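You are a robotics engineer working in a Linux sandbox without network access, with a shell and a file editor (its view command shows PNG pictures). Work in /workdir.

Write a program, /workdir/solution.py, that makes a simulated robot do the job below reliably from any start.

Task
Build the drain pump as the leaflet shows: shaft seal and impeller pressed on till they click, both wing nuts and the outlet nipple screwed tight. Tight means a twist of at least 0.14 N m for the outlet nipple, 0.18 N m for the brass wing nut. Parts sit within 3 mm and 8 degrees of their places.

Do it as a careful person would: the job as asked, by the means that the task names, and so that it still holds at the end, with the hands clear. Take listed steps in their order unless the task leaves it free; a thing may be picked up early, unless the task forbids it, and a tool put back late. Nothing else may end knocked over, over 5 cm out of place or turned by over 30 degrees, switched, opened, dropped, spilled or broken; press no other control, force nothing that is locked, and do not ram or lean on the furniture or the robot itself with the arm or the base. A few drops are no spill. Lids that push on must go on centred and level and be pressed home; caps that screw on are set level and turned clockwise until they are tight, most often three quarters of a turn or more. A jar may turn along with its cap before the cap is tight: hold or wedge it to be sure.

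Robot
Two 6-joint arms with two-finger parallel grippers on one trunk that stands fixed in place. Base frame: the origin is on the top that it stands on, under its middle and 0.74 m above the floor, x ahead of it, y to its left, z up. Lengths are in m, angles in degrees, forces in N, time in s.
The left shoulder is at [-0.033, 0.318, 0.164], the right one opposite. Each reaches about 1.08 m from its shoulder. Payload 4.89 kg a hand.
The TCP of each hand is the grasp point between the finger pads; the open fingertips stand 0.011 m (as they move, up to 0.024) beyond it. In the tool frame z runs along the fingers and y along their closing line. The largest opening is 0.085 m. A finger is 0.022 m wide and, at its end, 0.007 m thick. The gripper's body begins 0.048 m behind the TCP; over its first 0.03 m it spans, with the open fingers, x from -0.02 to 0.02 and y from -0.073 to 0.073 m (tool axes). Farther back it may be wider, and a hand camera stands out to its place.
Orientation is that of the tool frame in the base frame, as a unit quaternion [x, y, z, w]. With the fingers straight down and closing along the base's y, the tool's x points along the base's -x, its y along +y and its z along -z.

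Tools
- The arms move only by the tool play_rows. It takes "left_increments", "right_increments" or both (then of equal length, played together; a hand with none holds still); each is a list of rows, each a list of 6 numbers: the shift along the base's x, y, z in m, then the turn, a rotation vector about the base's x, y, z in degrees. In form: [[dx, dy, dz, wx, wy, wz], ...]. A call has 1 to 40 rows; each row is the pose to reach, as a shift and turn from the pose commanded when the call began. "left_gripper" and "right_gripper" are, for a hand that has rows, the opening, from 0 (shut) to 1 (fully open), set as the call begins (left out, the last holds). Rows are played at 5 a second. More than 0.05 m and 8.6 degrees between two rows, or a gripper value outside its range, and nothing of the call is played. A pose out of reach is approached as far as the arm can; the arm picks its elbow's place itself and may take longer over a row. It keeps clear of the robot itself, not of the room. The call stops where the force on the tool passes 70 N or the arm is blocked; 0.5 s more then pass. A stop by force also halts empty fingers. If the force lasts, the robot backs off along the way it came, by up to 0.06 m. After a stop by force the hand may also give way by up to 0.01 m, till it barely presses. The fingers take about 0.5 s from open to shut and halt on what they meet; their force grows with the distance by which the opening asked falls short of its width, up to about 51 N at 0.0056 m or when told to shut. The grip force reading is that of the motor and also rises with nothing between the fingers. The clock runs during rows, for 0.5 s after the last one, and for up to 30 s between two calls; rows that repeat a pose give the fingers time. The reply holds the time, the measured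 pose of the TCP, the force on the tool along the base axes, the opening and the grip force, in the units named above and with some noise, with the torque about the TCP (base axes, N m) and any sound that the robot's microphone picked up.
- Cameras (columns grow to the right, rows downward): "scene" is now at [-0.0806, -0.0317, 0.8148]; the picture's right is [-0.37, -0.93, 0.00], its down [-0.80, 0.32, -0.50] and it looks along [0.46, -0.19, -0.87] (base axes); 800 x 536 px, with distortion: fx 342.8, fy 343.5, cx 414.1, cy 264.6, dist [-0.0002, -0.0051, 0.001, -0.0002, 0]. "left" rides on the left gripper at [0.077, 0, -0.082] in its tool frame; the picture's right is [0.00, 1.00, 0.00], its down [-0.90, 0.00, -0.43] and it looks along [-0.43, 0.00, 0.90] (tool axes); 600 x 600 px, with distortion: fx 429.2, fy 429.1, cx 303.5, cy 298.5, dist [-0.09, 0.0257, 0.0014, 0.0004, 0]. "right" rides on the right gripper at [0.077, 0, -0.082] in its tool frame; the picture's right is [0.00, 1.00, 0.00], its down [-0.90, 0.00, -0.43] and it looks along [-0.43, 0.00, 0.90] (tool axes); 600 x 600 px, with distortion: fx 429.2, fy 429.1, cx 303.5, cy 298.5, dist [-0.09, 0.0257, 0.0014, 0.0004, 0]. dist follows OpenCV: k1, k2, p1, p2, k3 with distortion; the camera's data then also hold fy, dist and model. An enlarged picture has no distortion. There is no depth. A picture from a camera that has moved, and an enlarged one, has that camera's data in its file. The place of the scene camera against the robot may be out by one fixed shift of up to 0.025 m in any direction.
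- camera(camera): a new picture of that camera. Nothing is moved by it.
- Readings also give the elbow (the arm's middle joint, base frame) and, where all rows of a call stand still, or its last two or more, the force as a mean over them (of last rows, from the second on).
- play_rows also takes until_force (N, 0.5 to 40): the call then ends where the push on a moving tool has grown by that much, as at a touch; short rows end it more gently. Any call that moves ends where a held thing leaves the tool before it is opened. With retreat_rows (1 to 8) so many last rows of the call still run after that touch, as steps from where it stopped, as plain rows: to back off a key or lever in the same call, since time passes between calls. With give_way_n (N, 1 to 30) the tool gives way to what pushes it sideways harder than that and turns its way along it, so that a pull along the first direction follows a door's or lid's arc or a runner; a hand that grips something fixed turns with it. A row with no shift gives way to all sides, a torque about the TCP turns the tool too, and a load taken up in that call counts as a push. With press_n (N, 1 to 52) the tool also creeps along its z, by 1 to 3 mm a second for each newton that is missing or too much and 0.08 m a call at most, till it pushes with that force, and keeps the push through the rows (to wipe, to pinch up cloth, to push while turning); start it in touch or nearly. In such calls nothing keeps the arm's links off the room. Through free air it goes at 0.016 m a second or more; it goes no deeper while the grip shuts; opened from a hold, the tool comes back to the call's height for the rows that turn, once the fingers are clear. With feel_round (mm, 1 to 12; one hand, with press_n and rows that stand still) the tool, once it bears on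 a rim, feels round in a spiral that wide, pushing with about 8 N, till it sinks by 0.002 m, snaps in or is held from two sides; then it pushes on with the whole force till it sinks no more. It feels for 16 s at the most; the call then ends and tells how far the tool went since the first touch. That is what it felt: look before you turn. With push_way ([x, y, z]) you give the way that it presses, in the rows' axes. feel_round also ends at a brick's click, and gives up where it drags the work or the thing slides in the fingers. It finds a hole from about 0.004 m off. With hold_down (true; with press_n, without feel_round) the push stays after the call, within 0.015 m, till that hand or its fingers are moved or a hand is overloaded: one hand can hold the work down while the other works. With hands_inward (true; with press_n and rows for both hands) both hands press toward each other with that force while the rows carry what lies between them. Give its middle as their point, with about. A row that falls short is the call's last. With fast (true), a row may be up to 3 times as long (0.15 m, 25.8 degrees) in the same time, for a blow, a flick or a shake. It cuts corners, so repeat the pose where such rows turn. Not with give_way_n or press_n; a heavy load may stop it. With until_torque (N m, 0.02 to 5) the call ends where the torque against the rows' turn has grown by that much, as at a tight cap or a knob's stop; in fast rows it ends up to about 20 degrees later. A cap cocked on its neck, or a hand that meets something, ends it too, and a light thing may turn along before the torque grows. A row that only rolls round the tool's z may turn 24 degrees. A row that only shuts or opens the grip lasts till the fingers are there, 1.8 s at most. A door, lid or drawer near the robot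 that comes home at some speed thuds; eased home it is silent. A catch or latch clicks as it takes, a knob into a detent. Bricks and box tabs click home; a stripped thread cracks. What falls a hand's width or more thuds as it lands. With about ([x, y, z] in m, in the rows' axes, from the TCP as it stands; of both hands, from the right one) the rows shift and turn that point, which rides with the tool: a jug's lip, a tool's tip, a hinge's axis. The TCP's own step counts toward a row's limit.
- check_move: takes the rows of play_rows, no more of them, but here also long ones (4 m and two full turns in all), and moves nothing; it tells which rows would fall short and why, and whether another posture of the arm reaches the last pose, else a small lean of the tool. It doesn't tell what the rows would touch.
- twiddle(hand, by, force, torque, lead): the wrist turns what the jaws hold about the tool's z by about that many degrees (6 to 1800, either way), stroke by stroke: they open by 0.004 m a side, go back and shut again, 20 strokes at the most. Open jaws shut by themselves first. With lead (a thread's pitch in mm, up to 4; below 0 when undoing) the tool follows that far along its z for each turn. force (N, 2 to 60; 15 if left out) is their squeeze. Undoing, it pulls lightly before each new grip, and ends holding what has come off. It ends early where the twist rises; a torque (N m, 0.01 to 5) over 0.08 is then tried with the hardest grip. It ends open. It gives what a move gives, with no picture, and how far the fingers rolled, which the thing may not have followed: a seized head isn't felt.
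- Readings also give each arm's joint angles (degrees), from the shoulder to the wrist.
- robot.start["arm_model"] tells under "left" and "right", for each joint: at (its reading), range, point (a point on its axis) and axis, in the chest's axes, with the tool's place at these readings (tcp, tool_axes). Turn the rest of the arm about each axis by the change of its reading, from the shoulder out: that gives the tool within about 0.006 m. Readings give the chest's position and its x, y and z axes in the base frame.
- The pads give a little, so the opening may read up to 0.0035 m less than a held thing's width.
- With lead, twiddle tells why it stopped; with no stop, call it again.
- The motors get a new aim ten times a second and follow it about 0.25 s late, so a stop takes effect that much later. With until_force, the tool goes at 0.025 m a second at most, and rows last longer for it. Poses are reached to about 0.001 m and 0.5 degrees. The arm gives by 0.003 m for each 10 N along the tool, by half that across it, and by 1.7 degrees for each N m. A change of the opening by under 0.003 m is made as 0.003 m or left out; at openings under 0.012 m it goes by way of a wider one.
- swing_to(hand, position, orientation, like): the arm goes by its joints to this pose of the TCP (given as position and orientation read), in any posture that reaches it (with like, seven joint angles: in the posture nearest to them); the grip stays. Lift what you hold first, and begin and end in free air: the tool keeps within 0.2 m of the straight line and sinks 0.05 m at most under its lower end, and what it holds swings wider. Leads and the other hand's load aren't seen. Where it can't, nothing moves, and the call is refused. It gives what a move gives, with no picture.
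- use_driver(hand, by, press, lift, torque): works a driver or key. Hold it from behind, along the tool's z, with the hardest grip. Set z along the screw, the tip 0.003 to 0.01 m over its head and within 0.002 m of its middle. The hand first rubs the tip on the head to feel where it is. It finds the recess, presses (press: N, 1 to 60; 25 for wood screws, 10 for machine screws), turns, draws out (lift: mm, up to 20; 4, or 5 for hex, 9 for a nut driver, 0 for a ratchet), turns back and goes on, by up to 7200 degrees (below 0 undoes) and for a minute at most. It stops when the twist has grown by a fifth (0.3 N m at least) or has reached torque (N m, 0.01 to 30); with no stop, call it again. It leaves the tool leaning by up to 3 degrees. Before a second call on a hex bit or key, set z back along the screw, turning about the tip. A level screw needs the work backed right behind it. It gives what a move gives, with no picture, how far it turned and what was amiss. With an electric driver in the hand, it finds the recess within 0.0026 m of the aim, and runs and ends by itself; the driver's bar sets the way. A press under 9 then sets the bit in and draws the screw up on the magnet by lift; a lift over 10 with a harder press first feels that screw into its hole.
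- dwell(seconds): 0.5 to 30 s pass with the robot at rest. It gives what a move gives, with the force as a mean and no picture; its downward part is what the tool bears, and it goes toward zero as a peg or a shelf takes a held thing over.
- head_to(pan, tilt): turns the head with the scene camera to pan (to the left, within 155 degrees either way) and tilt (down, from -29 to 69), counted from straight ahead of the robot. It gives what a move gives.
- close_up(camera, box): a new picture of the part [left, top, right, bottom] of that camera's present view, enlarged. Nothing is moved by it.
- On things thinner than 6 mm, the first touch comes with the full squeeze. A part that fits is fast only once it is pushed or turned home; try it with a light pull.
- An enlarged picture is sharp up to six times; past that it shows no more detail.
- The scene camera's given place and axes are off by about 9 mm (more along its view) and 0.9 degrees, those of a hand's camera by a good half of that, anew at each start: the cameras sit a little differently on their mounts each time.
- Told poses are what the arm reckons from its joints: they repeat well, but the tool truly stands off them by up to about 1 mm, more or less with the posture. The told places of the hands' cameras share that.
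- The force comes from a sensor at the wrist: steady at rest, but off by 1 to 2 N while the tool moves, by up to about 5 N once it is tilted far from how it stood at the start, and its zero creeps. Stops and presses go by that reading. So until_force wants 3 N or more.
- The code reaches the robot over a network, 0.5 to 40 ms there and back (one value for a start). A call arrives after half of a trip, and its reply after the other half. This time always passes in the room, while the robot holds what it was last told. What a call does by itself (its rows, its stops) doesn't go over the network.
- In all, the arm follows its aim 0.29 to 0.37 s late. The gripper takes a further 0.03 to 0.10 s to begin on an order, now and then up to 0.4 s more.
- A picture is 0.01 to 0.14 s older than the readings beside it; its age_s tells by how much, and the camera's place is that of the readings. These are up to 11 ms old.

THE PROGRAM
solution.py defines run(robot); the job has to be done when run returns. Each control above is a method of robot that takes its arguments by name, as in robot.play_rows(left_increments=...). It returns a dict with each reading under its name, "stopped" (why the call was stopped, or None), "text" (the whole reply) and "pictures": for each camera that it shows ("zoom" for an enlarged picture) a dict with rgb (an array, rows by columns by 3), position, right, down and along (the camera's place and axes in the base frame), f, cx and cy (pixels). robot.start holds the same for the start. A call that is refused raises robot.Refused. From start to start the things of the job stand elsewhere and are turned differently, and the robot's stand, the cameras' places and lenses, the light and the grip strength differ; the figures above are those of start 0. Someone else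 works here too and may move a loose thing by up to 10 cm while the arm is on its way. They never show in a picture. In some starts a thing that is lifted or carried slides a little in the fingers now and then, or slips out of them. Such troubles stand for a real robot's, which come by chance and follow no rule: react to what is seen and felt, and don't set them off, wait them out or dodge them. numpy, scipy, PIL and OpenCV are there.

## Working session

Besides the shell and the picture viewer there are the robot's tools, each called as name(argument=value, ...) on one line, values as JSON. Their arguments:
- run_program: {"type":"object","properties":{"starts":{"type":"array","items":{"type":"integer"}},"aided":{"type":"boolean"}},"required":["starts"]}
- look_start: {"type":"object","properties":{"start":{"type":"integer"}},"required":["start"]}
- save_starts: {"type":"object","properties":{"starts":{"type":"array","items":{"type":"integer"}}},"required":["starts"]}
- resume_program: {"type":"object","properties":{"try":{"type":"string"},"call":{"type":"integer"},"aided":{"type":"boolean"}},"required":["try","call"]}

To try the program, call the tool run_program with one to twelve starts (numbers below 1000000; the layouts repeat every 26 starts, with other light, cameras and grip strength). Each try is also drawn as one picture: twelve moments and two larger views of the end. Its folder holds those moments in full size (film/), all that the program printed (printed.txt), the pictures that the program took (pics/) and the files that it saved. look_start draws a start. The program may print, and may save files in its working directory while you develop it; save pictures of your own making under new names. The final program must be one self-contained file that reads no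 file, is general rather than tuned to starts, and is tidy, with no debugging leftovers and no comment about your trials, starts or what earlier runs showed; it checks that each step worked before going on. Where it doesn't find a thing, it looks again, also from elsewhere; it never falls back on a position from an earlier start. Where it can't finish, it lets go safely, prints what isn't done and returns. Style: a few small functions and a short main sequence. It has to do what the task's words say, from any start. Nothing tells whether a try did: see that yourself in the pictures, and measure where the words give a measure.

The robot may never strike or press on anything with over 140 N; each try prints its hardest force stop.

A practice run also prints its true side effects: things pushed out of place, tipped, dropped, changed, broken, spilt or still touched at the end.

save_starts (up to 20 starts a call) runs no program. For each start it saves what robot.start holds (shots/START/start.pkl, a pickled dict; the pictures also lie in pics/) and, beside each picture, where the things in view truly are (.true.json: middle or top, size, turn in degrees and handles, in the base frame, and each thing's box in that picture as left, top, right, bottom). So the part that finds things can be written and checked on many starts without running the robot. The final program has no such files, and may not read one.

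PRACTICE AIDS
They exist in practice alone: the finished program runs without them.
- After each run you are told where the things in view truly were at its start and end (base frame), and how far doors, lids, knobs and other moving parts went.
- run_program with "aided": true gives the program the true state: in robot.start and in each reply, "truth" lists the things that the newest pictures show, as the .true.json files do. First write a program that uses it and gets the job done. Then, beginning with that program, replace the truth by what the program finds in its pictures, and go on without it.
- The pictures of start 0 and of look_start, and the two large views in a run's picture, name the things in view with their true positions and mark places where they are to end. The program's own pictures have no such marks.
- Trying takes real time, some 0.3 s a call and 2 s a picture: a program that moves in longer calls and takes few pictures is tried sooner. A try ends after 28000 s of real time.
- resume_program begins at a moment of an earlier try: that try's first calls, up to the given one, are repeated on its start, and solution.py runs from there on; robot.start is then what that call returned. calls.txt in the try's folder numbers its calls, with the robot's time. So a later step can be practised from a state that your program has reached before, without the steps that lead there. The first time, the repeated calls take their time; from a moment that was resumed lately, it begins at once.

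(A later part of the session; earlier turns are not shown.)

```bash
cd /workdir && cat src/g_find.py src/e_arm.py
```

```text
# ---------------------------------------------------------------- finding the things

def enter(bench, found):
    """Notes a thing that was seen, unless it is known better already."""
    known = bench.named(found.name)
    near = min(known, key=lambda thing: apart(thing.pose, found.pose), default=None)
    if near and apart(near.pose, found.pose) < 0.025 + 1.5 * abs(near.doubt - found.doubt):
        better = (found.doubt, -found.score) < (near.doubt, -near.score)
    elif len(known) < bench.loose[found.name]:
        return bench.things.append(found)
    else:
        near = min(known, key=lambda thing: thing.score, default=None)
        better = near and found.score > near.score and found.doubt <= near.doubt
    if better:
        near.pose, near.doubt, near.score = found.pose, found.doubt, found.score


def mistaken(bench, thing):
    """Whether a sighting is one that has proved wrong before."""
    return any(other.name == thing.name and apart(other.pose, thing.pose) < 0.015
               and abs(lean(other.pose) - lean(thing.pose)) < 20 for other in bench.mistaken)


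def plausible(bench, view, thing):
    """Whether a thing could stand at its place: where the work is, and inside no other thing."""
    sure = [Thing(other.kind, other.pose) for other in bench.things if other.doubt <= HAND_DOUBT and other.score > 0.6
            and other.name != thing.name and thing.name not in ('board', 'motor')]
    spot = np.r_[thing.pose[:2, 3], 0, 0]
    inside = thing.name not in ('ring', 'ball') and any(thing_gaps(other, spot) <= 0 for other in view.screens + sure)
    return bench.worth_searching(spot[:3]) and not inside and not mistaken(bench, thing)


def notice(bench, view, doubt):
    """Notes all the things that a wide view shows."""
    eye = view.camera[:3, 3]
    shown = view.shows(GROUND) & (norm(GROUND - eye, axis=1) < 1.45 * eye[2]) & bench.worth_searching(GROUND)
    bench.glances += shown * (1 if doubt < HEAD_DOUBT else 0.2)
    if shown.sum() < 10:
        return
    area = np.array([GROUND[shown].min(0) - 0.03, GROUND[shown].max(0) + 0.03])[:, :2]
    for kind in KINDS.values():
        if kind.name == 'motor' and bench.pump:
            kind = bench.pump.kind
        if not (kind.circles and bench.loose[kind.name]):
            continue
        for thing in sightings(view, kind, area, lambda thing: plausible(bench, view, thing)):
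            if plausible(bench, view, thing):
                view.screens.append(thing.at(thing.pose))
                thing.doubt = doubt if norm(thing.pose[:3, 3] - eye) < 1.4 * eye[2] else max(doubt, HEAD_DOUBT / 2)
                enter(bench, thing)


def head_view(bench, box):
    balls = np.vstack([MAST, bench.builder.balls, bench.helper.balls])
    return View(bench.robot.close_up(camera='scene', box=box)['pictures']['zoom'], np.zeros(6), balls)


def look_with_head(bench):
    """Turns the head till it sees the leaflet, and searches the table in front of that."""
    for tilt, pan in itertools.product((69, 55), (-20, 150, 60, -110)):
        bench.robot.head_to(pan=pan, tilt=tilt)
        leaflet = leaflet_in(head_view(bench, [0, 0, 800, 536]))
        if leaflet:
            break
    else:
        raise Trouble('found no leaflet')
    leaflet.doubt = HEAD_DOUBT
    bench.hint = carry(leaflet.pose, np.array([0, -0.3, 0]))
    enter(bench, leaflet)
    for x, y in itertools.product((110, 360), (70, 276)):
        view = head_view(bench, [x, y, x + 330, y + 260])
        view.screens = [Thing(leaflet.kind, leaflet.pose)]
        notice(bench, view, HEAD_DOUBT)


def resting_places(bench, view, kind):
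    """Where a wide view shows lumps that are none of the known things; first those that are low and near the hint."""
    eye, half, places = view.camera[:3, 3], min(kind.shape.height / 2, kind.shape.radius), []
    large = bench.named('motor') + bench.named('board')
    known = [thing for thing in bench.things if thing not in large] + list(bench.screws.values())
    for ray in lumps(view, kind):
        points = eye + np.outer((np.linspace(0.14, half - MM, 70) - eye[2]) / ray[2], ray)
        place = points[np.argmax(points[:, 2] - half <= surface(large, points))]
        vacant = all(thing_gaps(thing, np.r_[place, 0]) > 0 for thing in known)
        if vacant and bench.worth_searching(place) and view.shows(place[None])[0]:
            places.append(place)
    return sorted(places, key=lambda place: norm(place - bench.hint) + 3 * place[2])


def look_closer(bench, arm, kind):
    """Searches enlarged pictures for a part that may have fallen over, or onto something."""
    wide, kind = bench.look(arm), kind._replace(tint=PURE_BRASS) if kind.name == 'nut' else kind
    wide.screens = bench.named('motor') + bench.named('leaflet')
    for place in resting_places(bench, wide, kind)[:6]:
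        view = bench.look(arm, place, kind.shape.radius + 0.02)
        thing, view.screens = tumbled(view, kind, place), bench.things
        screwed = any(apart(part.pose, thing.pose) < 0.01 for part in bench.screws.values())
        found = thing.score > 0.5 and tinted(view, thing) and locate([view], thing, 0.002)
        if found and not screwed and not mistaken(bench, thing):
            thing.doubt = HAND_DOUBT
            return enter(bench, thing)


def look_with_hand(bench, arm):
    """Searches what a hand's camera shows."""
    view = bench.look(arm)
    for known in bench.named('leaflet'):
        leaflet = known.doubt > HAND_DOUBT and len(view.outline(known)[0]) > 24 and leaflet_in(view, known)
        if leaflet:
            framed = (abs(view.project(leaflet.edges) - view.centre) < 300).all(1).mean()
            known.pose, known.doubt = leaflet.pose, HAND_DOUBT if framed > 0.88 else known.doubt
        view.screens.append(Thing(known.kind, known.pose))
    notice(bench, view, HAND_DOUBT)
    for name in sorted(bench.lost - {'motor'}):
        if len(bench.named(name)) < bench.loose[name]:
            look_closer(bench, arm, KINDS[name])


def viewpoint(bench, arm, thing, distance, avoid=()):
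    """A plan to point a hand's camera at a thing, from another side than the poses in avoid."""
    yaws = [yaw for yaw in range(0, 360, 15)
            if all(norm(difference(pose, spin(yaw) @ DOWN)[3:]) > 65 for pose in avoid)]
    tilts, aim = (0, 15, -15, 30, -28), frame(-CAMERA - SIGHT * distance)
    poses = [frame(thing.middle) @ spin(yaw) @ DOWN @ frame(turn=(0, -tilt, 0)) @ aim for yaw in yaws for tilt in tilts]
    options, costs = [[backed(pose), pose] for pose in poses], np.tile(np.abs(tilts), len(yaws)) / 30
    sight = np.pad(CAMERA + np.arange(0.05, distance - 0.06, 0.02)[:, None] * SIGHT, ((0, 0), (0, 1)))
    width = arm.width if arm.held else OPEN
    return yaws and choose(bench, arm, options, costs, width, np.vstack([sight, arm.load]), [thing])


def go(bench, plan, pose, width=None):
    make_way(bench, plan)
    travel(bench, plan.arm, pose, None if plan.arm.held else width)


def look_from(bench, thing, distances):
    """Points the hand camera that gets there best at a thing's supposed place; gives its arm, or None."""
    for distance in distances:
        plans = list(filter(None, (viewpoint(bench, arm, thing, distance) for arm in (bench.builder, bench.helper))))
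        if plans:
            plan = min(plans, key=lambda plan: plan.cost + (plan.arm is bench.helper))
            with contextlib.suppress(Trouble):
                go(bench, plan, plan.poses[-1], OPEN)
            return plan.arm
    return None


def visit(bench, thing):
    arm = look_from(bench, thing, (0.42, 0.33, 0.5))
    if arm:
        look_with_hand(bench, arm)


def survey(bench, names, looks=30):
    """Looks about, first near the bench's hint, till the parts named are found and have been seen from a hand."""
    for _ in range(looks):
        vague = [thing for thing in bench.things if thing.doubt > HAND_DOUBT]
        vague.sort(key=lambda thing: thing.name not in ('motor', 'leaflet'))
        if vague and bench.named('motor'):
            visit(bench, vague[0])
            if vague[0].doubt > HAND_DOUBT and vague[0].name == 'leaflet':
                vague[0].doubt = HAND_DOUBT
            elif vague[0].doubt > HAND_DOUBT:
                bench.things.remove(vague[0])
        elif any(len(bench.named(name)) < bench.loose[name] for name in names):
            open_ground = bench.worth_searching(GROUND) & (cdist(GROUND[:, :2], FEET).min(1) > 0.09)
            spot = GROUND[np.where(open_ground, bench.glances + norm(GROUND - bench.hint, axis=1), np.inf).argmin()]
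            visit(bench, Thing(KINDS['ball'], frame(spot)))
            bench.glances += 0.5 * (norm(GROUND - spot, axis=1) < 0.07)
        else:
            return


def lose(bench, thing):
    """Forgets where a thing was; the next search begins there."""
    if thing in bench.things:
        bench.things.remove(thing)
    bench.lost.add(thing.name)
    bench.glances[:], bench.hint = 0, thing.pose[:3, 3] * (1, 1, 0)


# ---------------------------------------------------------------- driving an arm

class Arm:
    def __init__(self, robot, hand):
        self.robot, self.hand, self.reply = robot, hand, robot.start
        self.mount, self.calibrated, self.clicks = np.zeros(6), False, 0
        self.held, self.hold, self.asked, self.opening = None, None, OPEN, OPEN
        self.outmost, self.missed = min(self.joints[0], OUTMOST[hand]), []

    def reading(self, name):
        return np.array(self.reply[f'{self.hand}_{name}'])

    @property
    def pose(self):
        return frame(self.reading('position'), Rotation.from_quat(self.reading('orientation')).as_rotvec(degrees=True))

    @property
    def joints(self):
        return np.delete(self.reading('joint angles'), 2)

    @property
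    def width(self):
        return float(self.reading('width'))

    @property
    def holding(self):
        """Whether the held thing still keeps the fingers apart."""
        return self.held is not None and self.width > self.asked + 0.8 * MM

    @property
    def load(self):
        return NOTHING if self.held is None else self.held.at(self.hold).balls

    @property
    def balls(self):
        return body(self.hand, self.joints, self.width, self.load)[0]

    def play(self, rows, width=None, **options):
        """Plays rows; tells why they were stopped, if they were."""
        options[f'{self.hand}_increments'], carried = np.asarray(rows, float).tolist(), self.holding
        if width is not None:
            self.asked = float(np.clip(width, 0, OPEN))
            options[f'{self.hand}_gripper'] = self.asked / OPEN
        try:
            self.reply = self.robot.play_rows(**options)
        except self.robot.Refused as refusal:
            raise Trouble(f'a move of the {self.hand} arm was refused') from refusal
        self.clicks += bool(re.search('heard:.*(snap|click)', self.reply['text']))
        if carried:
            self.held.pose = self.pose @ self.hold
        if carried and not self.holding:
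            raise Trouble(f'the {self.held.name} slipped from the fingers')
        return self.reply['stopped']

    def grip(self, width):
        return self.play(np.zeros((3, 6)), width)

    def shift(self, row, step=0.02, **options):
        """Goes straight by a shift and turn, in rows of the given length."""
        count = min(int(max(norm(row[:3]) / step, norm(row[3:]) / 7)) + 1, 39)
        return self.play(np.minimum(np.arange(1, count + 2) / count, 1)[:, None] * row, **options)

    def lift(self, height, step=0.02, **options):
        return self.shift(np.array([0, 0, height, 0, 0, 0]), step, **options)

    def line(self, goal, step=0.02, **options):
        return self.shift(difference(self.pose, goal), step, **options)

    def follow(self, path, width=None):
        """Goes through rows of joint angles that lie close together."""
        tools = links(self.hand, path)[-1]
        steps = np.array([difference(a, b) for a, b in zip(tools, tools[1:])])
        stride = 0.022 if self.held else 0.038
        effort = np.r_[0, np.cumsum(np.max([norm(steps[:, :3], axis=1) / stride, norm(steps[:, 3:], axis=1) / 7,
                                            abs(np.diff(path, axis=0))[:, :3].max(1) / 5], 0))]
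        marks = np.linspace(0, effort[-1], int(effort[-1]) + 2)[1:]
        rows = links(self.hand, np.transpose([np.interp([*marks, marks[-1]], effort, angles) for angles in path.T]))[-1]
        for chunk in np.array_split(rows, len(rows) // 24 + 1):
            if self.play(difference(self.pose, chunk), width) or not alike(self.pose, chunk[-1], 0.01, 5):
                reached = norm(difference(self.pose, rows) / (0.038, 0.038, 0.038, 7, 7, 7), axis=1).argmin()
                self.missed.append(rows[-1])
                for row in rows[reached::-1][:4]:
                    self.line(row, 0.04)
                raise Trouble(f'the {self.hand} arm was held up on its way')

    def expect(self, goal):
        """Checks that the tool got to a pose, and notes it if not."""
        if not alike(self.pose, goal, 0.004, 3):
            self.missed.append(goal)
            raise Trouble(f'the {self.hand} hand did not get where it should')

    def zoom(self, point=None, radius=None):
        """A picture from the hand's camera, enlarged to a radius round a point if one is given."""
        box = np.array([0, 0, 600, 600])
        if point is not None:
            offset = carry(inv(self.pose), point) - CAMERA
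            depth = offset @ SIGHT
            pixel = 300 + 429 * np.array([offset[1], offset @ np.cross(SIGHT, (0, 1, 0))]) / depth
            half = np.clip(429 * radius / depth, 55, 300)
            middle = np.clip(pixel, half, 600 - half)
            box = np.r_[middle - half, middle + half]
        return self.robot.close_up(camera=self.hand, box=[int(b) for b in box])['pictures']['zoom']
```

```bash
cd /workdir && cat src/h_hand.py
```

```text
# ---------------------------------------------------------------- measuring from close by

def fitted(views, thing, reach, turns, freedom=STANDING, schedules=(FINE,)):
    """A twin of a thing, fitted to the views within reach of its supposed place; scored by the share that matches."""
    slid, trials = thing.at(thing.pose), []
    slide(views[-1], slid, reach, turns)
    for start, reaches in itertools.product((thing, slid), schedules):
        trials.append(start.at(start.pose))
        trials[-1].score = fit(views, trials[-1], reaches, freedom)
    return max(trials, key=lambda trial: trial.score)


def accept(thing, twin, needs=0.42):
    if twin.score > needs:
        thing.pose, thing.doubt = twin.pose, CLOSE_DOUBT
    return twin.score > needs


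def track(views, thing, reach, turns=(0,), freedom=STANDING):
    """Measures a thing that lies within reach of its supposed place; tells whether it is there."""
    return accept(thing, fitted(views, thing, reach, turns, freedom))


def sighted_at(view, thing, pose, height):
    """A twin of a thing at a pose, moved along the line of sight till its foot is at a height."""
    ray = view.camera[:3, 3] - thing.middle
    return thing.at(frame(ray / ray[2] * (height - pose[2, 3])) @ pose)


def standing(views, thing, height, reach, turns):
    """A twin of a thing, fitted as standing at a height, or on the low thing that it would then be buried in."""
    trial = fitted(views, sighted_at(views[-1], thing, upright(thing.pose), height), reach, turns)
    measured = [other for other in views[-1].screens if other.doubt <= CLOSE_DOUBT]
    top = surface(measured, trial.pose[:3, 3] + 0.007 * UP)
    return fitted(views, sighted_at(views[-1], trial, trial.pose, top), 0.003, (0,)) if top > height + 2 * MM else trial


def bedded(view, thing):
    """A twin of a thing, moved along the line of sight onto what lies close under it."""
    gap = thing.bottom[2] - surface(view.screens, np.r_[thing.middle[:2], thing.bottom[2] + 3 * MM])
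    doubt = max(0.03 * norm(view.camera[:3, 3] - thing.middle), 7 * MM)
    return sighted_at(view, thing, thing.pose, thing.pose[2, 3] - gap * (-doubt < gap < 3 * MM))


def locate(views, thing, reach, turns=(0,), needs=0.42):
    """Like track, for a loose thing: if it matches badly as standing, it may be raised, lean or lie."""
    view = views[-1]
    heights = {0, thing.kind.floor, round(max(thing.bottom[2], 0), 3)}
    trials = [(0, standing(views, thing, height, reach, turns)) for height in heights]
    if max(trial.score for _, trial in trials) < 0.68 and thing.name != 'motor':
        guesses = [sighted_at(view, thing, upright(thing.pose), height * MM) for height in (0, 7, 13, 19)]
        count, schedules = len(view.outline(thing)[0]) + 1, (FINE, (3, 2) + FINE, (5, 4, 3, 2, 2) + FINE)
        for guess, freedom, handicap in [(thing, LEANING, 0.12), *((guess, RAISED, 0.08) for guess in guesses),
                                         *((guess, LEANING, 0.16) for guess in guesses)]:
            trial = bedded(view, fitted(views, guess, reach, (0,) if guess.tipped else turns, freedom, schedules))
            trial.score *= min(len(view.outline(trial)[0]) / count, 1)
            if -MM < trial.bottom[2] < max(heights) + 0.025 and tinted(view, trial):
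                trials.append((handicap, trial))
    return accept(thing, max(trials, key=lambda pair: pair[1].score - pair[0])[1], needs)


def align(views, thing):
    """Finds the views' mount, and the place of the thing that they show; gives the share of edges that then match."""
    points, start, seen = thing.shape.edges[::8, :3], thing.pose, []
    for view in views:
        trial = thing.at(start)
        matches(view, trial, 0.03, (-4, 0, 4))
        seen.append(view.project(carry(trial.pose, points)))

    def misses(x):
        views[0].mount[:] = x[:6] * (MM, MM, MM, 0.1, 0.1, 0.1)
        thing.pose = displaced(start, np.r_[x[6:8] * MM, 0, 0, 0, x[8]])
        expected = np.array([view.project(carry(thing.pose, points)) for view in views])
        return np.r_[np.ravel(expected - seen) / 20, x[:6] / 6]

    misses(least_squares(misses, np.zeros(9)).x)
    return fit(views, thing, (4, 3, 2, 1.5, 1, 1, 0.7, 0.5, 0.5), STANDING, (0.01, 0.01, 0.01, 1, 1, 1))


def viewpoints(bench, arm, thing):
    """Plans, one at a time, to see a thing from four sides."""
    poses = []
    for distance in (0.26, 0.2, 0.26, 0.2):
        plan = viewpoint(bench, arm, thing, distance, poses) or viewpoint(bench, arm, thing, 0.32, poses)
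        if plan:
            poses.append(plan.poses[-1])
            yield plan


def calibrate(bench, arm):
    """Finds how a hand's camera sits on its mount, by looking at one thing from several sides."""
    for thing in (thing for name in ('motor', 'housing', 'board', 'impeller', 'nipple') for thing in bench.named(name)):
        if len(list(viewpoints(bench, arm, thing))) < 2:
            continue
        views, trial = [], thing.at(thing.pose)
        for plan in viewpoints(bench, arm, thing):
            go(bench, plan, plan.poses[-1], OPEN)
            views.append(bench.look_at(arm, thing, 0.025))
        arm.calibrated = len(views) > 1 and align(views, trial) > 0.55
        if arm.calibrated:
            thing.pose, thing.doubt = trial.pose, CLOSE_DOUBT
            return
        arm.mount[:] = 0
    raise Trouble(f'the {arm.hand} camera could not be set right')


def measure_hold(bench, arm):
    """Measures how the held thing sits in the fingers, where it may have slid or turned; tells whether it is seen."""
    thing, trials = arm.held, []
    views = [bench.look(arm, thing.middle, thing.shape.radius + 0.008)]
    swings = [(0, 0)] + [pair for angle in (7, -7, 14, -14, 21, -21) for pair in ((0, angle), (angle, 0))]
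    pads = rise(fingertips(arm.width) - 6 * MM)
    for (tilt, turn), drop in itertools.product(swings, (0, 3, -3, 7, 11)):
        swung = pads @ frame(turn=(0, tilt, 0)) @ inv(pads) @ arm.hold @ spin(turn)
        trial = thing.at(rise(-drop * MM) @ arm.pose @ swung)
        trial.score = fit(views, trial, (3,) * bool(trials) + FINE, GRIPPED, axes=arm.pose[:3, :3])
        trials.append(trial)
        if trial.score > 0.72:
            break
    best = max(trials, key=lambda trial: trial.score)
    if best.score > 0.5 and lean(best.pose) < 1.5:
        best.pose = upright(best.pose)
        fit(views, best, FINE[-3:], (0.001, 0.001, 0.001, 0, 0, 2))
    if best.score > 0.5:
        thing.pose, arm.hold = best.pose, inv(arm.pose) @ best.pose
    return best.score > 0.5


def check_hold(bench, arm, closely=False):
    """Makes sure that the held thing is still there; the limp ring is only felt, the others are measured too."""
    if not arm.holding:
        raise Trouble(f'the {arm.held.name} slipped from the fingers')
    if arm.held.name != 'ring' and not (measure_hold(bench, arm) and lean(DOWN @ arm.hold) < 8) and closely:
        raise Trouble(f'the {arm.held.name} sits askew in the fingers')


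# ---------------------------------------------------------------- picking up and setting down

class Grip(NamedTuple):
    """In mm: the fingertips' height over the foot, the width between the pads, the opening on the way in,
    how much less than the width is asked, and how far the TCP is from the axis. turns: where the pads may lie.
    along: for a grip that doesn't follow the part's lean, the place on the part's axis where it is taken."""
    tips: float
    width: float
    opening: float
    squeeze: float = 99
    aside: float = 0
    turns: tuple = tuple(range(0, 360, 15))
    along: float = 0


GRIPS = {'motor': Grip(66.5, 46.7, 68, turns=(0, 180)), 'seal': Grip(3.3, 20, 34, squeeze=3.5),
         'impeller': Grip(1.5, 41.6, 56, turns=tuple(range(30, 360, 60))), 'ring': Grip(1.5, 6.7, 14, aside=25.5),
         'housing': Grip(36, 30.1, 46), 'nut': Grip(2, 14.4, 28, turns=(0, 180, 15, -15, 165, 195)),
         'ball': Grip(1, 16, 30), 'nipple': Grip(18, 17.8, 32)}
SPARE_GRIPS = {'nut': (Grip(11.2, 2.8, 14, turns=(0, 180), along=14), Grip(5, 32, 42, turns=(90, 270), along=12)),
               'ball': (Grip(1, 16, 23), Grip(10.3, 15.3, 26)), 'seal': (Grip(3.3, 20, 27, squeeze=3.5),)}
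TIPPED_GRIPS = {'seal': Grip(1, 20, 34, squeeze=3.5, turns=(90, 270), along=9),
                'nut': Grip(1.2, 31, 46, turns=(90, 270), along=13),
                'nipple': Grip(9, 33.8, 48, turns=(90, 270), along=8)}
RAKE, STROKE = Grip(2.5, 6, 6, turns=(0, 90, 180, 270)), 0.06
UPRIGHT, TILTS, STEEPEST = (0,), (0, 12, -12, 24, -24, 35, -35, 45, -45), 65


def grasp(grip, turn=0, tilt=0):
    """The tool's pose on a part; tilted, it leans about the closing line with its lower corner kept at height."""
    return (spin(turn) @ frame((0, grip.aside * MM, (grip.tips + 6 * abs(np.sin(np.radians(tilt)))) * MM)) @ DOWN
            @ frame(turn=(0, tilt, 0)) @ frame((5 * MM * np.sign(tilt), 0, -fingertips(grip.width * MM))))


def footing(thing, grip):
    """The pose that a grip is taken on: the thing's own, or an upright one under a place on its axis."""
    x, y, _ = carry(thing.pose, UP * grip.along * MM)
    return frame((x, y, thing.bottom[2]), (0, 0, heading(thing.pose))) if grip.along else thing.pose


def grip_plan(bench, arm, thing, grip, tilts, spare):
    """A plan to take a thing by a grip, such that it can be set down upright; or None."""
    ways = list(itertools.product(grip.turns, tilts))
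    grasps = np.array([grasp(grip, turn, tilt) for turn, tilt in ways])
    costs = np.array([abs(tilt) / 20 + (thing.name in ('nut', 'ring') and turn % 180 > 0) for turn, tilt in ways])
    if thing.name == 'ring' and bench.named('board'):
        grasps = spin(heading(bench.named('board')[0].pose) - heading(thing.pose) + 90) @ grasps
    if thing.name == 'housing' and bench.pump and arm is bench.builder:
        costs += np.nan_to_num(abs(joints_for(arm.hand, bench.pump.pose @ rise(0.08) @ grasps)[:, 5]) / 200, nan=9)
    poses = footing(thing, grip) @ grasps
    camera_side, _, from_foot = (thing.pose[:3, 2] @ poses[:, :3, :3]).T
    costs[(poses[:, 2, 2] > -0.6) | (from_foot > 0.7) | thing.tipped & (camera_side < 0)] = np.nan
    options = [way_down(pose) for pose in poses]
    sight = np.pad(np.linspace(CAMERA, (0, 0, 0), 8), ((0, 0), (0, 1)))
    plan = choose(bench, arm, options, costs, grip.opening * MM, sight, spare)
    if not plan or plan.cost > MISS_COST:
        plan = choose(bench, arm, options, costs, grip.opening * MM, NOTHING, spare)
    return plan and plan._replace(grip=grip)


def grips(thing):
    """The grips that a thing allows as it stands or lies, the best first."""
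    if not thing.tipped:
        return [GRIPS[thing.name], *SPARE_GRIPS.get(thing.name, ())]
    grip = TIPPED_GRIPS.get(thing.name)
    axis = grip and (carry(thing.pose, UP * grip.along * MM) - thing.bottom)[2] / MM
    return [grip._replace(tips=tips) for tips in np.arange(grip.tips, max(axis, grip.tips + 1), 3)] if grip else []


def grasp_plan(bench, arm, thing, tilts, roughly=False):
    """A plan to grasp a thing: upright by its usual grip, else by any that it allows; or None.

    Roughly, the small things round it are left out till they are seen from close by.
    Where room is tight, the fingertips may come right up to the leaflet."""
    spare = [other for other in bench.things if other is thing or (thing.name, other.name) == ('ring', 'board')
             or (bench.margin == TIGHT if other.name == 'leaflet' else roughly and other.doubt > CLOSE_DOUBT)]
    plans = (grip_plan(bench, arm, thing, grip, tilts, spare) for grip in grips(thing)
             if grip is GRIPS[thing.name] or tilts != UPRIGHT)
    return next(filter(None, plans), None)


def inspect(bench, arm, thing):
    """Measures a thing that a hand's camera is near; gives the view of it, or forgets it if it is not there."""
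    view = bench.look_at(arm, thing, 0.025)
    if not locate([view], thing, 0.022, range(0, thing.kind.period or 1, 5), needs=0.52):
        bench.mistaken.append(thing.at(thing.pose))
        lose(bench, thing)
        raise Trouble(f'the {thing.name} was not where it had been seen')
    return view


def look_over(bench, plan, thing):
    """Hovers over a thing and measures it and its neighbours; gives the view of it."""
    go(bench, plan, plan.poses[-1] @ rise(-0.09), plan.grip.opening * MM)
    wide = bench.look(plan.arm)
    for other in bench.things:
        neighbour = other.name not in ('leaflet', thing.name) and apart(other.pose, thing.pose) < 0.15
        if neighbour and other.doubt > CLOSE_DOUBT:
            track([wide], other, 0.015, (-5, 0, 5))
    return inspect(bench, plan.arm, thing)


def reach_round(arm, thing, goal):
    """Lowers the open fingers round a thing, feeling for anything in their way."""
    last = np.r_[3 * MM * goal[:3, 2], 0, 0, 0]
    if arm.line(goal @ rise(-3 * MM), 0.005, until_force=8) or arm.shift(last):
        arm.missed.append(goal)
        raise Trouble(f'the fingers met something at the {thing.name}')
    arm.expect(goal)


def reach_deeper(arm):
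    """Draws the finger inside the ring off the rail under it, and goes down while there is room; gives how far."""
    arm.shift(np.r_[-5 * MM * arm.pose[:3, 1], 0, 0, 0])
    height = arm.pose[2, 3]
    if arm.lift(-7 * MM, 0.0025, until_force=4):
        arm.lift(1.1 * MM)
    return height - arm.pose[2, 3]


def close_on(arm, thing, grip):
    """Shuts the fingers on a thing; slowly on a lying one, which may roll in them to its usual width."""
    for width in np.arange(grip.width - 2, max(grip.width - grip.squeeze, 13), -4) if thing.tipped else ():
        arm.grip(width * MM)
    if arm.grip((grip.width - grip.squeeze) * MM):
        arm.lift(1.1 * MM, width=arm.asked)
    if not min(grip.width, GRIPS[thing.name].width) - 3.5 < arm.width / MM < grip.width + 3.5:
        arm.grip(grip.opening * MM)
        raise Trouble(f'the fingers missed the {thing.name}')


def take(bench, plan, thing, tilts):
    """Picks a thing up after a look from above and one from just over it."""
    arm, views = plan.arm, [look_over(bench, plan, thing)]
    plan = grasp_plan(bench, arm, thing, tilts)
    if not plan:
        raise Trouble(f'there is no room for the fingers round the {thing.name}')
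    grip, height = plan.grip, 2 * thing.shape.radius if thing.tipped else thing.shape.height
    on_thing = inv(footing(thing, grip)) @ plan.poses[-1]
    over = (height + (9 - grip.tips) * MM) / -on_thing[2, 2]
    go(bench, plan, plan.poses[-1] @ rise(-over), grip.opening * MM)
    views.append(bench.look_at(arm, thing, 0.01))
    if not locate(views, thing, 0.004):
        raise Trouble(f'the {thing.name} was not under the hand')
    reach_round(arm, thing, footing(thing, grip) @ on_thing)
    if thing.name == 'ring':
        on_thing = rise(-reach_deeper(arm)) @ on_thing
    if thing.tipped:
        on_thing = inv(thing.pose) @ arm.pose
    close_on(arm, thing, grip)
    bench.things.remove(thing)
    bench.loose[thing.name] -= 1
    arm.held, arm.hold, arm.opening = thing, inv(on_thing), grip.opening * MM
    arm.line(arm.pose @ rise(-0.025), 0.01)
    check_hold(bench, arm)


def release(arm):
    """Opens the fingers and draws them back; gives the thing that they held."""
    thing, arm.held = arm.held, None
    arm.grip(arm.opening)
    arm.line(arm.pose @ rise(-0.05), 0.012)
    return thing


def lower(arm, height, force=5):
    """Lowers the held thing till it bears on something, to 3 mm under a height at most."""
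    return arm.lift(height - 3 * MM - arm.held.pose[2, 3], 0.0025, until_force=force)


def haul(thing, poses):
    """The cost of carrying a thing to poses; it is high for the motor, which would do harm if it fell."""
    return (6 if thing.name == 'motor' else 3) * norm(poses[..., :2, 3] - thing.pose[:2, 3], axis=-1)


def room_at(bench, thing, points):
    """How far points lie from the robot's feet and from all but one thing."""
    balls = np.insert(points, 3, 0, -1)
    gaps = [thing_gaps(other, balls) - ROOMY * (other is bench.pump) - LEAFLET_MARGIN * (other.name == 'leaflet')
            for other in bench.things if other is not thing]
    return np.min([ball_gaps(balls, np.c_[FEET, (0, 0, 0), (0.12, 0.11, 0.11)]), *gaps], 0)


def free_spots(bench, thing):
    """Poses on the table where a thing has room, first those that are roomy, near and handy for the builder."""
    turns = (0, 45, -45, 90) if thing.name == 'motor' else (0,)
    spots = np.array([frame(place) @ spin(heading(thing.pose) + turn) for place in bench.ground for turn in turns])
    edges = np.vstack([np.zeros(3), thing.shape.extremes]) * (1, 1, 0)
    room = room_at(bench, thing, edges @ spots[:, :3, :3].transpose(0, 2, 1) + spots[:, None, :3, 3]).min(1)
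    reach = norm(spots[:, :2, 3] - SHOULDER['right'][:2], axis=1)
    costs = (60 * np.maximum(abs(reach - 0.46) - 0.17, 0) + 40 * np.maximum(0.06 - room, 0)
             + haul(thing, spots) + np.tile(np.abs(turns), len(bench.ground)) / 200)
    return spots[room > 0.008][np.argsort(costs[room > 0.008])]


def eased(hold):
    """The hold that a thing is set down by. One taken lying is let go while it still leans, and rocks onto its foot;
    one taken on its head is first laid on its side."""
    axis, left = np.cross(UP, -hold[2, :3]), lean(DOWN @ hold) - STEEPEST
    return hold @ frame(turn=axis / norm(axis) * (left if left < 50 else 90)) @ rise(-5 * MM) if left > 0 else hold


def landings(bench, arm, thing, hold, opening):
    """Plans to set a thing down on the free spots that an arm reaches, the best first."""
    turns = np.array([spin(turn) for turn in range(0, 360, 180 if thing.name == 'motor' else 30)]) @ inv(eased(hold))
    for spot in free_spots(bench, thing):
        if np.isfinite(joints_for(arm.hand, spot @ turns)).any():
            options = [way_down(pose) for pose in rise(0.007) @ spot @ turns]
            plan = choose(bench.supposing(thing), arm, options, 0, opening, thing.at(hold).balls)
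            if plan:
                yield plan


def suits(bench, thing):
    """Whether the builder can work on a thing where it stands: grasp a part upright, turn its hand over the motor."""
    if thing.name != 'motor':
        plan = grasp_plan(bench, bench.builder, thing, UPRIGHT, roughly=True)
        return plan is not None and plan.cost < 2 * MISS_COST
    pump = thing.at(thing.pose)
    pump.shape = FINISHED
    places = [thing.pose @ frame((x * MM, y * MM, 0.15)) for x, y in ((0, 0), (-STUD, 0), (STUD, 0), (0, OUTLET))]
    poses = np.array([place @ spin(turn) @ DOWN for place in places for turn in range(0, 360, 30)])
    rolls = joints_for('right', poses)[:, 5]
    reached = poses[np.isfinite(rolls)]
    return (norm(thing.pose[:2, 3] - SHOULDER['right'][:2]) > 0.255 and np.isnan(rolls).sum() <= len(places)
            and all(choose(bench.supposing(thing, stage), bench.builder, [reached], 0, 0.04, spare=[stage])
                    for stage in (pump, thing)))


def out_of_reach(bench, part):
    return not any(grasp_plan(bench, arm, part, TILTS[:7], roughly=True) for arm in (bench.builder, bench.helper))


def shuts_in(bench, motor):
    """Whether the pump would keep both hands from a part that one of them could take without it."""
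    pump = motor.at(motor.pose)
    pump.shape, pump.doubt = FINISHED, CLOSE_DOUBT
    return any(out_of_reach(bench.supposing(motor, pump), part) and not out_of_reach(bench.supposing(motor), part)
               for part in bench.things if part.name in GRIPS and part is not motor)


def landing(bench, arm, thing, hold, opening):
    """The best plan to set a thing down, and whether the builder can then work on it."""
    passed_over = []
    for plan in itertools.islice(landings(bench, arm, thing, hold, opening), 50):
        moved = thing.at(on_table(plan.poses[-1] @ hold))
        future = bench.supposing(thing, moved)
        future.margin = ROOMY
        if plan.cost < MISS_COST and suits(future, moved) and not (thing.name == 'motor' and shuts_in(future, moved)):
            return plan, True
        passed_over.append(plan)
    return min(passed_over, key=lambda plan: plan.cost // MISS_COST, default=None), False


def set_down(bench, arm):
    """Sets what a hand holds on a free spot of the table."""
    plan, _ = landing(bench, arm, arm.held, arm.hold, arm.opening)
    if not plan:
        raise Trouble(f'there is no free spot for the {arm.held.name}')
    go(bench, plan, rise(0.02) @ plan.poses[-1])
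    check_hold(bench, arm)
    hold = eased(arm.hold)
    arm.line(rise(0.012) @ on_table(plan.poses[-1] @ hold) @ inv(hold))
    lower(arm, -4 * MM)
    thing = release(arm)
    thing.pose = rise(-thing.bottom[2]) @ thing.pose if lean(thing.pose) > 60 else on_table(thing.pose)
    bench.things.append(thing)
    bench.loose[thing.name] += 1


def mover(bench, thing, tilts):
    """A plan to grasp a thing for the hand that can then set it down best; or None."""
    choices = []
    for arm in (bench.builder, bench.helper):
        plan = grasp_plan(bench, arm, thing, tilts, roughly=True)
        if not plan:
            continue
        end, good = landing(bench, arm, thing, inv(plan.poses[-1]) @ thing.pose, plan.grip.opening * MM)
        if end:
            choices.append((plan.cost + (arm is bench.helper) + haul(thing, end.poses[-1]) + 8 * (not good), plan))
    return min(choices, key=lambda choice: choice[0])[1] if choices else None


def strokes(bench, part):
    """Rows of tool poses that push a part from a tight place to a roomier one, each with its cost."""
    for bearing in heading(bench.pump.pose) + np.arange(0, 360, 15):
        along = frame(np.r_[part.middle[:2], part.bottom[2]], (0, 0, bearing))
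        path = np.linspace(part.middle, part.middle + STROKE * along[:3, 0], 8)
        room, astray = room_at(bench, part, path), norm(bench.ground - path[-1], axis=1).min()
        if room[0] > 0.06 or room.min() < room[0] - 2 * MM or room[-1] < room[0] + 5 * MM:
            continue
        touch = carry(inv(along), part.edges)[:, 0].min() - 0.011
        for turn, tilt in itertools.product(RAKE.turns, TILTS):
            tool = grasp(RAKE, turn, tilt)
            run_up = 3 * MM + part.shape.height * max(tool[0, 2] / tool[2, 2], 0)
            start, *rest = (along @ frame((x, 0, 0)) @ tool for x in np.linspace(touch - run_up, touch + STROKE, 3))
            yield [*way_down(start), *rest], abs(tilt) / 20 + 60 * (astray - room[-1])


def rake_out(bench, part):
    """Pushes a part that cannot be grasped toward open ground, with the fingertips; tells whether a hand could."""
    ways = list(zip(*strokes(bench, part)))
    plans = [choose(bench, arm, *ways, RAKE.width * MM, spare=[part]) for arm in (bench.builder, bench.helper) if ways]
    plan = min(filter(None, plans), key=lambda plan: plan.cost, default=None)
    if plan:
        go(bench, plan, plan.poses[-3] @ rise(-0.05), RAKE.width * MM)
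        reach_round(plan.arm, part, plan.poses[-3])
        plan.arm.line(plan.poses[-1], 0.005, until_force=8)
        plan.arm.line(plan.poses[-3])
        go_straight(plan.arm, plan.poses[0])
        lose(bench, part)
    return plan is not None


def relocate(bench, thing):
    """Carries a thing to where the builder can work on it, or else nearer to there."""
    tilts = TILTS[:3] if thing.name == 'motor' else TILTS
    for bench.margin in (ROOMY, TIGHT):
        plan = mover(bench, thing, tilts)
        if plan and plan.cost <= MISS_COST:
            break
    stuck = (not plan or plan.cost > 2 * MISS_COST) and thing.doubt <= CLOSE_DOUBT
    if stuck and thing.name != 'motor' and grips(thing) and rake_out(bench, thing):
        return
    if plan and plan.arm.calibrated:
        take(bench, plan, thing, tilts)
        return set_down(bench, plan.arm)
    bench.margin = ROOMY
    arm = plan.arm if plan else thing.doubt > CLOSE_DOUBT and look_from(bench, thing, (0.22, 0.3))
    if not arm:
        lose(bench, thing)
        raise Trouble(f'neither hand can move the {thing.name}')
    if arm.calibrated:
        inspect(bench, arm, thing)
    else:
        calibrate(bench, arm)


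def make_handy(bench, name):
    """Gives a thing of this name, standing where the builder can work on it."""
    for _ in range(6):
        bench.margin = ROOMY
        survey(bench, [name])
        things = sorted(bench.named(name), key=lambda thing: apart(thing.pose, bench.builder.pose))
        if not things:
            bench.mistaken.clear()
            raise Trouble(f'found no {name}')
        handy = next((thing for thing in things if suits(bench, thing)), None)
        if not handy:
            relocate(bench, things[0])
        elif bench.builder.calibrated:
            return handy
        else:
            calibrate(bench, bench.builder)
    raise Trouble(f'the {name} could not be brought within reach')


def fetch(bench, name):
    """Gets a part upright into the builder's hand."""
    part = make_handy(bench, name)
    take(bench, grasp_plan(bench, bench.builder, part, UPRIGHT, roughly=True), part, UPRIGHT)
```

```bash
cd /workdir && cat src/i_build.py
```

```text
# ---------------------------------------------------------------- putting parts on the pump

SEAL_SEAT, IMPELLER_SEAT, RING_SEAT, HOUSING_SEAT = (0, 0, 71), (0, 0, 83), (0, 0, 65.5), (0, 0, 71.2)
NUT_SEATS, BALL_SEAT, NIPPLE_SEAT = ((-STUD, 0, 102.4), (STUD, 0, 102.4)), (0, OUTLET, 96), (0, OUTLET, 103)
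SHAFT_TOP, STUD_TOP, OUTLET_TOP = 93.7, 111, 113.2
ANY_TURN = range(0, 360, 10)


def on_pump(bench, seat, height=None):
    """The pose of a seat (mm in the motor's frame), or of the place at another height over it."""
    return bench.pump.pose @ frame(np.array([*seat[:2], seat[2] if height is None else height]) * MM)


def sees_pump(bench, seat, reach, turns=(0,)):
    """Measures the pump from the builder's hand, most closely round a seat; tells whether it is there."""
    arm = bench.builder
    views = [bench.look(arm, on_pump(bench, seat)[:3, 3], 0.045), bench.look(arm)]
    for view in views:
        view.screens = [arm.held] if arm.held else []
    return track(views, bench.pump, reach, turns)


def hover(bench, seat, hold, turns, roll=None, width=None):
    """Goes high over a seat, with the wrist near a roll if one is given, and finds the pump; gives the turn taken."""
    arm = bench.builder
    for _ in range(3):
        high = on_pump(bench, seat, bench.pump.shape.height / MM + 15)
        poses = np.array([high @ spin(turn) @ inv(hold) for turn in turns])
        costs = 0 if roll is None else abs(joints_for(arm.hand, poses)[:, 5] - roll) / 10
        options = [[backed(pose), pose] for pose in poses]
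        plan = choose(bench, arm, options, costs, width or arm.width, arm.load, [bench.pump])
        if not plan:
            raise Trouble('the hand cannot get over the pump')
        go(bench, plan, plan.poses[-1], width)
        if arm.held:
            check_hold(bench, arm)
        if sees_pump(bench, seat, 0.02, range(-20, 21, 2)):
            return heading(inv(high) @ plan.poses[-1] @ hold)
        lose(bench, bench.pump)
        survey(bench, ['motor'])
        if not bench.named('motor'):
            bench.things.append(bench.pump)
        bench.pump = bench.named('motor')[0]
    raise Trouble('the pump could not be measured')


def bring_over(arm, place, turn):
    """Brings the held part to a place, at a turn to it or, with None, turned as it is."""
    goal = place @ spin(heading(inv(place) @ arm.held.pose) if turn is None else turn) @ inv(arm.hold)
    go_straight(arm, goal)
    arm.expect(goal)


def line_up(bench, seat, entry, turns=ANY_TURN, roll=None):
    """Brings the held part level over its seat, just above the height at which it first touches."""
    arm = bench.builder
    turn = hover(bench, seat, arm.hold, turns, roll)
    turn = None if turns is ANY_TURN else turn
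    bring_over(arm, on_pump(bench, seat, entry + 8), turn)
    check_hold(bench, arm, closely=True)
    if not sees_pump(bench, seat, 0.002):
        raise Trouble(f'the {arm.held.name} could not be lined up')
    bring_over(arm, on_pump(bench, seat, entry + 2.5), turn)


def stands_over(bench, height):
    """Whether the held part stands over a height (mm), also after a look at whether it has slid in the fingers."""
    arm = bench.builder
    if arm.held.pose[2, 3] > height * MM:
        measure_hold(bench, arm)
    return arm.held.pose[2, 3] > height * MM


def sink(bench, height, force=5):
    """Lowers the held part to rest at a height (mm), feeling round for the hole if it stands on the rim."""
    arm = bench.builder
    lower(arm, height * MM, force)
    if stands_over(bench, height + 6):
        arm.play(np.zeros((4, 6)), press_n=8, feel_round=3)
        arm.lift(3 * MM)
        lower(arm, height * MM, force)
    if stands_over(bench, height + 2.5):
        raise Trouble(f'the {arm.held.name} does not go down to its seat')


def add(bench, part, seat):
    """Makes a part a piece of the pump; one whose turn is not fixed counts as a plain post."""
    pump, kind, shape = bench.pump, part.kind, part.shape
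    if kind.period in (60, 180):
        shape = Shape(solids=[post(shape.radius / MM, 0, shape.height / MM)])
    pump.shape = pump.shape.plus(shape, np.array(seat) * MM)
    pump.kind = pump.kind._replace(shape=pump.shape)
    if part.name in ('impeller', 'housing'):
        skin, *circles = ((radius, height + seat[2]) for radius, height in (kind.skin, *kind.circles))
        pump.kind = pump.kind._replace(circles=circles, skin=skin, tint=kind.tint)


def stand_motor(bench):
    bench.pump = make_handy(bench, 'motor')


def lay_on_shaft(bench, name, seat):
    fetch(bench, name)
    bench.builder.clicks = 0
    line_up(bench, seat, SHAFT_TOP)
    sink(bench, seat[2] + 1)
    add(bench, release(bench.builder), seat)


def press_home(bench, seat, height):
    """Presses on a part of this height (mm) on the shaft, with the fingers astride the shaft, till it clicks."""
    arm, width = bench.builder, 0.009
    tips = inv(rise(fingertips(width)) @ DOWN)
    turn = spin(hover(bench, seat, tips, ANY_TURN, width=width))
    arm.line(on_pump(bench, seat, max(seat[2] + height, SHAFT_TOP) + 6) @ turn @ inv(tips))
    arm.lift((seat[2] + height - 3) * MM - (arm.pose @ tips)[2, 3], 0.0025, until_force=5)
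    for force in (25, 38, 52):
        arm.play(np.zeros((8, 6)), press_n=force)
        if arm.clicks:
            break
    arm.lift(0.04)
    if not arm.clicks:
        raise Trouble('there was no click')


def red_on_seat(bench):
    """The share of the ring's seat that the builder's camera sees as red."""
    seat, shares = on_pump(bench, RING_SEAT), []
    view = bench.look(bench.builder, seat[:3, 3], 0.04)
    view.screens = [bench.pump]
    for radius in (25.4, 28):
        points = carry(seat, rim(radius, 5)[:, :3] * MM)
        red, green, _ = view.colours(points[None])[0].T
        shown = view.shows(points)
        shares.append(np.sum(shown & (2 * np.log(red / green) > 0.4)) / max(shown.sum(), 12))
    return min(shares)


def settle_ring(bench, turn):
    """Centres a ring that hangs askew, from inside and from outside, and presses it down."""
    arm, above = bench.builder, 115
    turn = spin(hover(bench, RING_SEAT, inv(rise(fingertips(0.03)) @ DOWN), (turn, turn + 180), width=0.03))
    for first, then, height in ((12, 35, 97.5), (74, 58.6, 66.5), (50, 50, 69)):
        start = on_pump(bench, RING_SEAT, above) @ turn @ rise(fingertips(then * MM)) @ DOWN
        arm.line(start, width=first * MM)
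        arm.lift((height - above) * MM, 0.005, until_force=6)
        arm.grip(then * MM)
        arm.grip(first * MM)
        arm.line(start)
    arm.lift(0.025, width=0.07)


def lay_ring(bench):
    """Lets the ring down over the impeller, held by its wall with the fingers away from the studs, and settles it."""
    arm = bench.builder
    if not bench.named('ring'):
        hover(bench, RING_SEAT, inv(rise(0.04) @ DOWN), ANY_TURN, width=OPEN)
    if bench.named('ring') or red_on_seat(bench) < 0.1:
        fetch(bench, 'ring')
        level = heading(inv(arm.hold) @ DOWN)
        line_up(bench, RING_SEAT, 103, (-level, 180 - level))
        lower(arm, 0.097, force=4)
        lose(bench, release(arm))
    bench.loose['ring'] = 1
    for turn in (45, 135, 45, 135):
        share = red_on_seat(bench)
        if share > 0.96:
            bench.loose['ring'] = 0
            return add(bench, Thing(KINDS['ring'], frame()), RING_SEAT)
        if share > 0.1:
            settle_ring(bench, turn)
    raise Trouble('the ring does not lie round the boss')


def lay_housing(bench):
    fetch(bench, 'housing')
    line_up(bench, HOUSING_SEAT, STUD_TOP, (0,))
    sink(bench, HOUSING_SEAT[2], force=10)
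    add(bench, release(bench.builder), HOUSING_SEAT)


def lay_ball(bench):
    arm = bench.builder
    fetch(bench, 'ball')
    line_up(bench, BALL_SEAT, OUTLET_TOP)
    lower(arm, (OUTLET_TOP - GRIPS['ball'].tips) * MM, force=4)
    ball = release(arm)
    ball.pose = on_pump(bench, BALL_SEAT, BALL_SEAT[2] + 7)
    if not tinted(bench.look(arm, ball.middle, 0.02), ball):
        raise Trouble('the ball does not lie in the outlet')
    add(bench, ball, BALL_SEAT)


# ---------------------------------------------------------------- screwing

class Thread(NamedTuple):
    """In mm: the heights at which the part first touches and at which it rests on the thread, and the pitch.
    grip is how it is held to be turned."""
    entry: float
    start: float
    pitch: float
    grip: Grip


THREADS = {'nut': Thread(STUD_TOP, 108.5, 1, Grip(11.2, 2.8, 38)),
           'nipple': Thread(OUTLET_TOP + 1, 114, 4, Grip(8, 33.8, 44))}
FIRST_STROKE = 310
SNUG_TWIST, NUT_TWIST, NIPPLE_TWIST = 0.13, 0.26, 0.24


def turning(degrees, step, depth=0.0):
    """Rows that turn the tool clockwise by so much, at a depth under where it stands."""
    angles = np.linspace(0, degrees, int(np.ceil(abs(degrees) / step)) + 1)[1:]
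    return np.c_[np.zeros((len(angles), 2)), 0 * angles - depth, np.zeros((len(angles), 2)), -angles]


def upward_force(arm):
    arm.play(np.zeros((3, 6)))
    return arm.reading('wrist_force')[2]


def start_thread(bench, name, seat):
    """Sets a part on its thread and turns it till a light pull shows that it has caught."""
    arm, thread = bench.builder, THREADS[name]
    fetch(bench, name)
    line_up(bench, seat, thread.entry, roll=-160)
    free = upward_force(arm)
    sink(bench, thread.start)
    stroke = min(FIRST_STROKE, LIMITS[5, 1] - 5 - arm.joints[5])
    rows = turning(stroke, 8.2, 2 * MM)
    rows[:, 2] += rows[:, 5] / 360 * (thread.pitch + 0.7) * MM
    arm.play(np.vstack([(0, 0, -2 * MM, 0, 0, 0), rows]), about=(arm.held.pose - arm.pose)[:3, 3].tolist())
    for _ in range(4):
        arm.lift(2.5 * MM)
        pull = free - upward_force(arm)
        if pull > 3:
            break
    else:
        raise Trouble(f'the {name} did not catch its thread')
    arm.lift(-0.3 * MM * pull)
    part = release(arm)
    part.turned = stroke
    bench.screws[seat] = part
    add(bench, part, seat)


def get_round(bench, seat):
    """Puts the open fingers round the part on a thread, with room for the wrist to turn."""
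    arm, part = bench.builder, bench.screws[seat]
    grip = THREADS[part.name].grip
    turns = heading(inv(bench.pump.pose) @ part.pose) + np.arange(0, 360, part.kind.period or 15)
    turn = hover(bench, seat, inv(grasp(grip)), turns, -110, grip.opening * MM)
    part.pose = on_pump(bench, seat, part.pose[2, 3] / MM) @ spin(turn)
    views = [bench.look(arm, part.middle, 0.03)]
    if not track(views, part, 0.001, range(-36, 37, 3), (0.001, 0.001, 0.0015, 0, 0, 10)):
        raise Trouble(f'the {part.name} is not on its thread')
    turn = heading(inv(bench.pump.pose) @ part.pose) if part.kind.period else turn
    reach_round(arm, part, on_pump(bench, seat, part.pose[2, 3] / MM) @ spin(turn) @ grasp(grip))
    return part


def let_go_of(arm, part):
    grip = THREADS[part.name].grip
    part.pose = arm.pose @ inv(grasp(grip))
    arm.grip(grip.opening * MM)
    arm.lift(0.045)


def run_down(bench, seat, degrees):
    """Spins a part down its thread by half turns, till it has turned so far in all or begins to resist."""
    arm, lean_on = bench.builder, 4 * MM
    part = get_round(bench, seat)
    thread = THREADS[part.name]
    while True:
        by, before = min(degrees - part.turned, 180), arm.pose
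        end = (0, 0, -thread.pitch * MM * by / 360, 0, 0, -by)
        rows = np.vstack([np.zeros((3, 6)), (0, 0, -lean_on, 0, 0, 0), turning(by, 22.5, lean_on), end, end])
        stopped = arm.play(rows, 0, until_torque=0.2)
        part.turned += (heading(before) - heading(arm.pose) + 90) % 360 - 90
        if stopped or part.turned > degrees - 10:
            return let_go_of(arm, part)
        arm.play(np.vstack([np.zeros((3, 6)), turning(-180, 22.5)]), thread.grip.opening * MM)


def tighten(bench, seat, most, target):
    """Turns a part on, by so many degrees at most, leaning on it so that the pump stays; tells whether it is tight."""
    arm, lean_on = bench.builder, 7 * MM
    part = get_round(bench, seat)
    turned, twist = 0, 0.0
    upward_force(arm)
    free = arm.reading('ft_torque')[2]
    arm.grip(0)
    arm.lift(-lean_on)
    while twist < target and turned < most:
        step = np.clip(90 * (target - twist), 4, 20) if turned else 4
        rows = turning(step, 10)
        arm.play(np.vstack([rows, rows[-1], rows[-1]]))
        turned, twist = turned + step, max(twist, arm.reading('ft_torque')[2] - free)
    arm.play([(0, 0, 0, 0, 0, 2 * twist)] * 2)
    arm.lift(lean_on)
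    let_go_of(arm, part)
    return twist >= target


def tighten_nuts(bench):
    """Tightens the nuts by turns, so that the housing stays level: till one is snug, then till both are tight."""
    tight = []
    for seat in NUT_SEATS[::-1] * 8:
        tight.append(tighten(bench, seat, 120, NUT_TWIST if any(tight) else SNUG_TWIST))
        if sum(tight) > 2 and all(tight[-2:]):
            return
    raise Trouble('the wing nuts do not get tight')


def tighten_nipple(bench):
    if not any(tighten(bench, NIPPLE_SEAT, 200, NIPPLE_TWIST) for _ in range(4)):
        raise Trouble('the nipple does not get tight')


# ---------------------------------------------------------------- the job

def raise_hands(bench):
    for arm in (bench.builder, bench.helper):
        wake(arm)


def find_parts(bench):
    """Finds the parts, and notes the area of the table that they and the robot stand on."""
    look_with_head(bench)
    for arm in (bench.builder, bench.helper):
        look_with_hand(bench, arm)
    survey(bench, GRIPS, looks=14)
    survey(bench, ['motor'])
    feet = [thing.edges[thing.edges[:, 2] < 0.02, :2] for thing in bench.things]
    sides = ConvexHull(np.vstack([FEET, *feet])).equations
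    bench.ground = GROUND[(GROUND[:, :2] @ sides[:, :2].T + sides[:, 2] < -0.02).all(1)]


def free_hands(bench):
    """Draws the hands back; what they still hold is set down, what they lost is to be searched for."""
    for arm in (bench.builder, bench.helper):
        if arm.holding:
            set_down(bench, arm)
        arm.line(backed(arm.pose), 0.012)
        if arm.held:
            bench.loose[arm.held.name] += 1
            lose(bench, release(arm))


def recover(bench):
    """Gets ready to try a step again; a pump that is still open is stood ready anew."""
    free_hands(bench)
    if bench.pump and bench.loose['ring']:
        stand_motor(bench)


def withdraw(bench):
    """Ends with the hands empty and high; what cannot be carried to a free spot is let down where it is."""
    for _ in range(2):
        with contextlib.suppress(Trouble):
            free_hands(bench)
    for arm in (bench.builder, bench.helper):
        with contextlib.suppress(Trouble):
            if arm.holding:
                lower(arm, 0)
                release(arm)
            arm.lift(max(0.3 - arm.pose[2, 3], 0))


def attempt(bench, step, *details):
    """Does a step, trying again where it goes wrong."""
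    for tries in range(12):
        try:
            if tries:
                recover(bench)
            return step(bench, *details)
        except Trouble as trouble:
            print(f'Setback: {trouble}.')
            last = trouble
    raise last


STEPS = (('raise the hands', raise_hands),
         ('find the parts', find_parts),
         ('stand the motor ready', stand_motor),
         ('put the seal on', lay_on_shaft, 'seal', SEAL_SEAT),
         ('press the seal home', press_home, SEAL_SEAT, 12),
         ('put the impeller on', lay_on_shaft, 'impeller', IMPELLER_SEAT),
         ('press the impeller home', press_home, IMPELLER_SEAT, 13),
         ('lay the ring round the boss', lay_ring),
         ('put the housing on', lay_housing),
         ('start the first wing nut', start_thread, 'nut', NUT_SEATS[0]),
         ('run the first wing nut down', run_down, NUT_SEATS[0], 1870),
         ('start the second wing nut', start_thread, 'nut', NUT_SEATS[1]),
         ('run the second wing nut down', run_down, NUT_SEATS[1], 1870),
         ('tighten the wing nuts', tighten_nuts),
         ('put the ball in', lay_ball),
         ('start the nipple', start_thread, 'nipple', NIPPLE_SEAT),
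         ('run the nipple down', run_down, NIPPLE_SEAT, 800),
         ('tighten the nipple', tighten_nipple))


def run(robot):
    bench, steps = Bench(robot), list(STEPS)
    try:
        while steps:
            attempt(bench, *steps[0][1:])
            steps.pop(0)
        print('The pump is built.')
    except (Trouble, robot.Refused) as trouble:
        print(f'Gave up: {trouble}. Not done: {"; ".join(step[0] for step in steps)}.')
    withdraw(bench)
```

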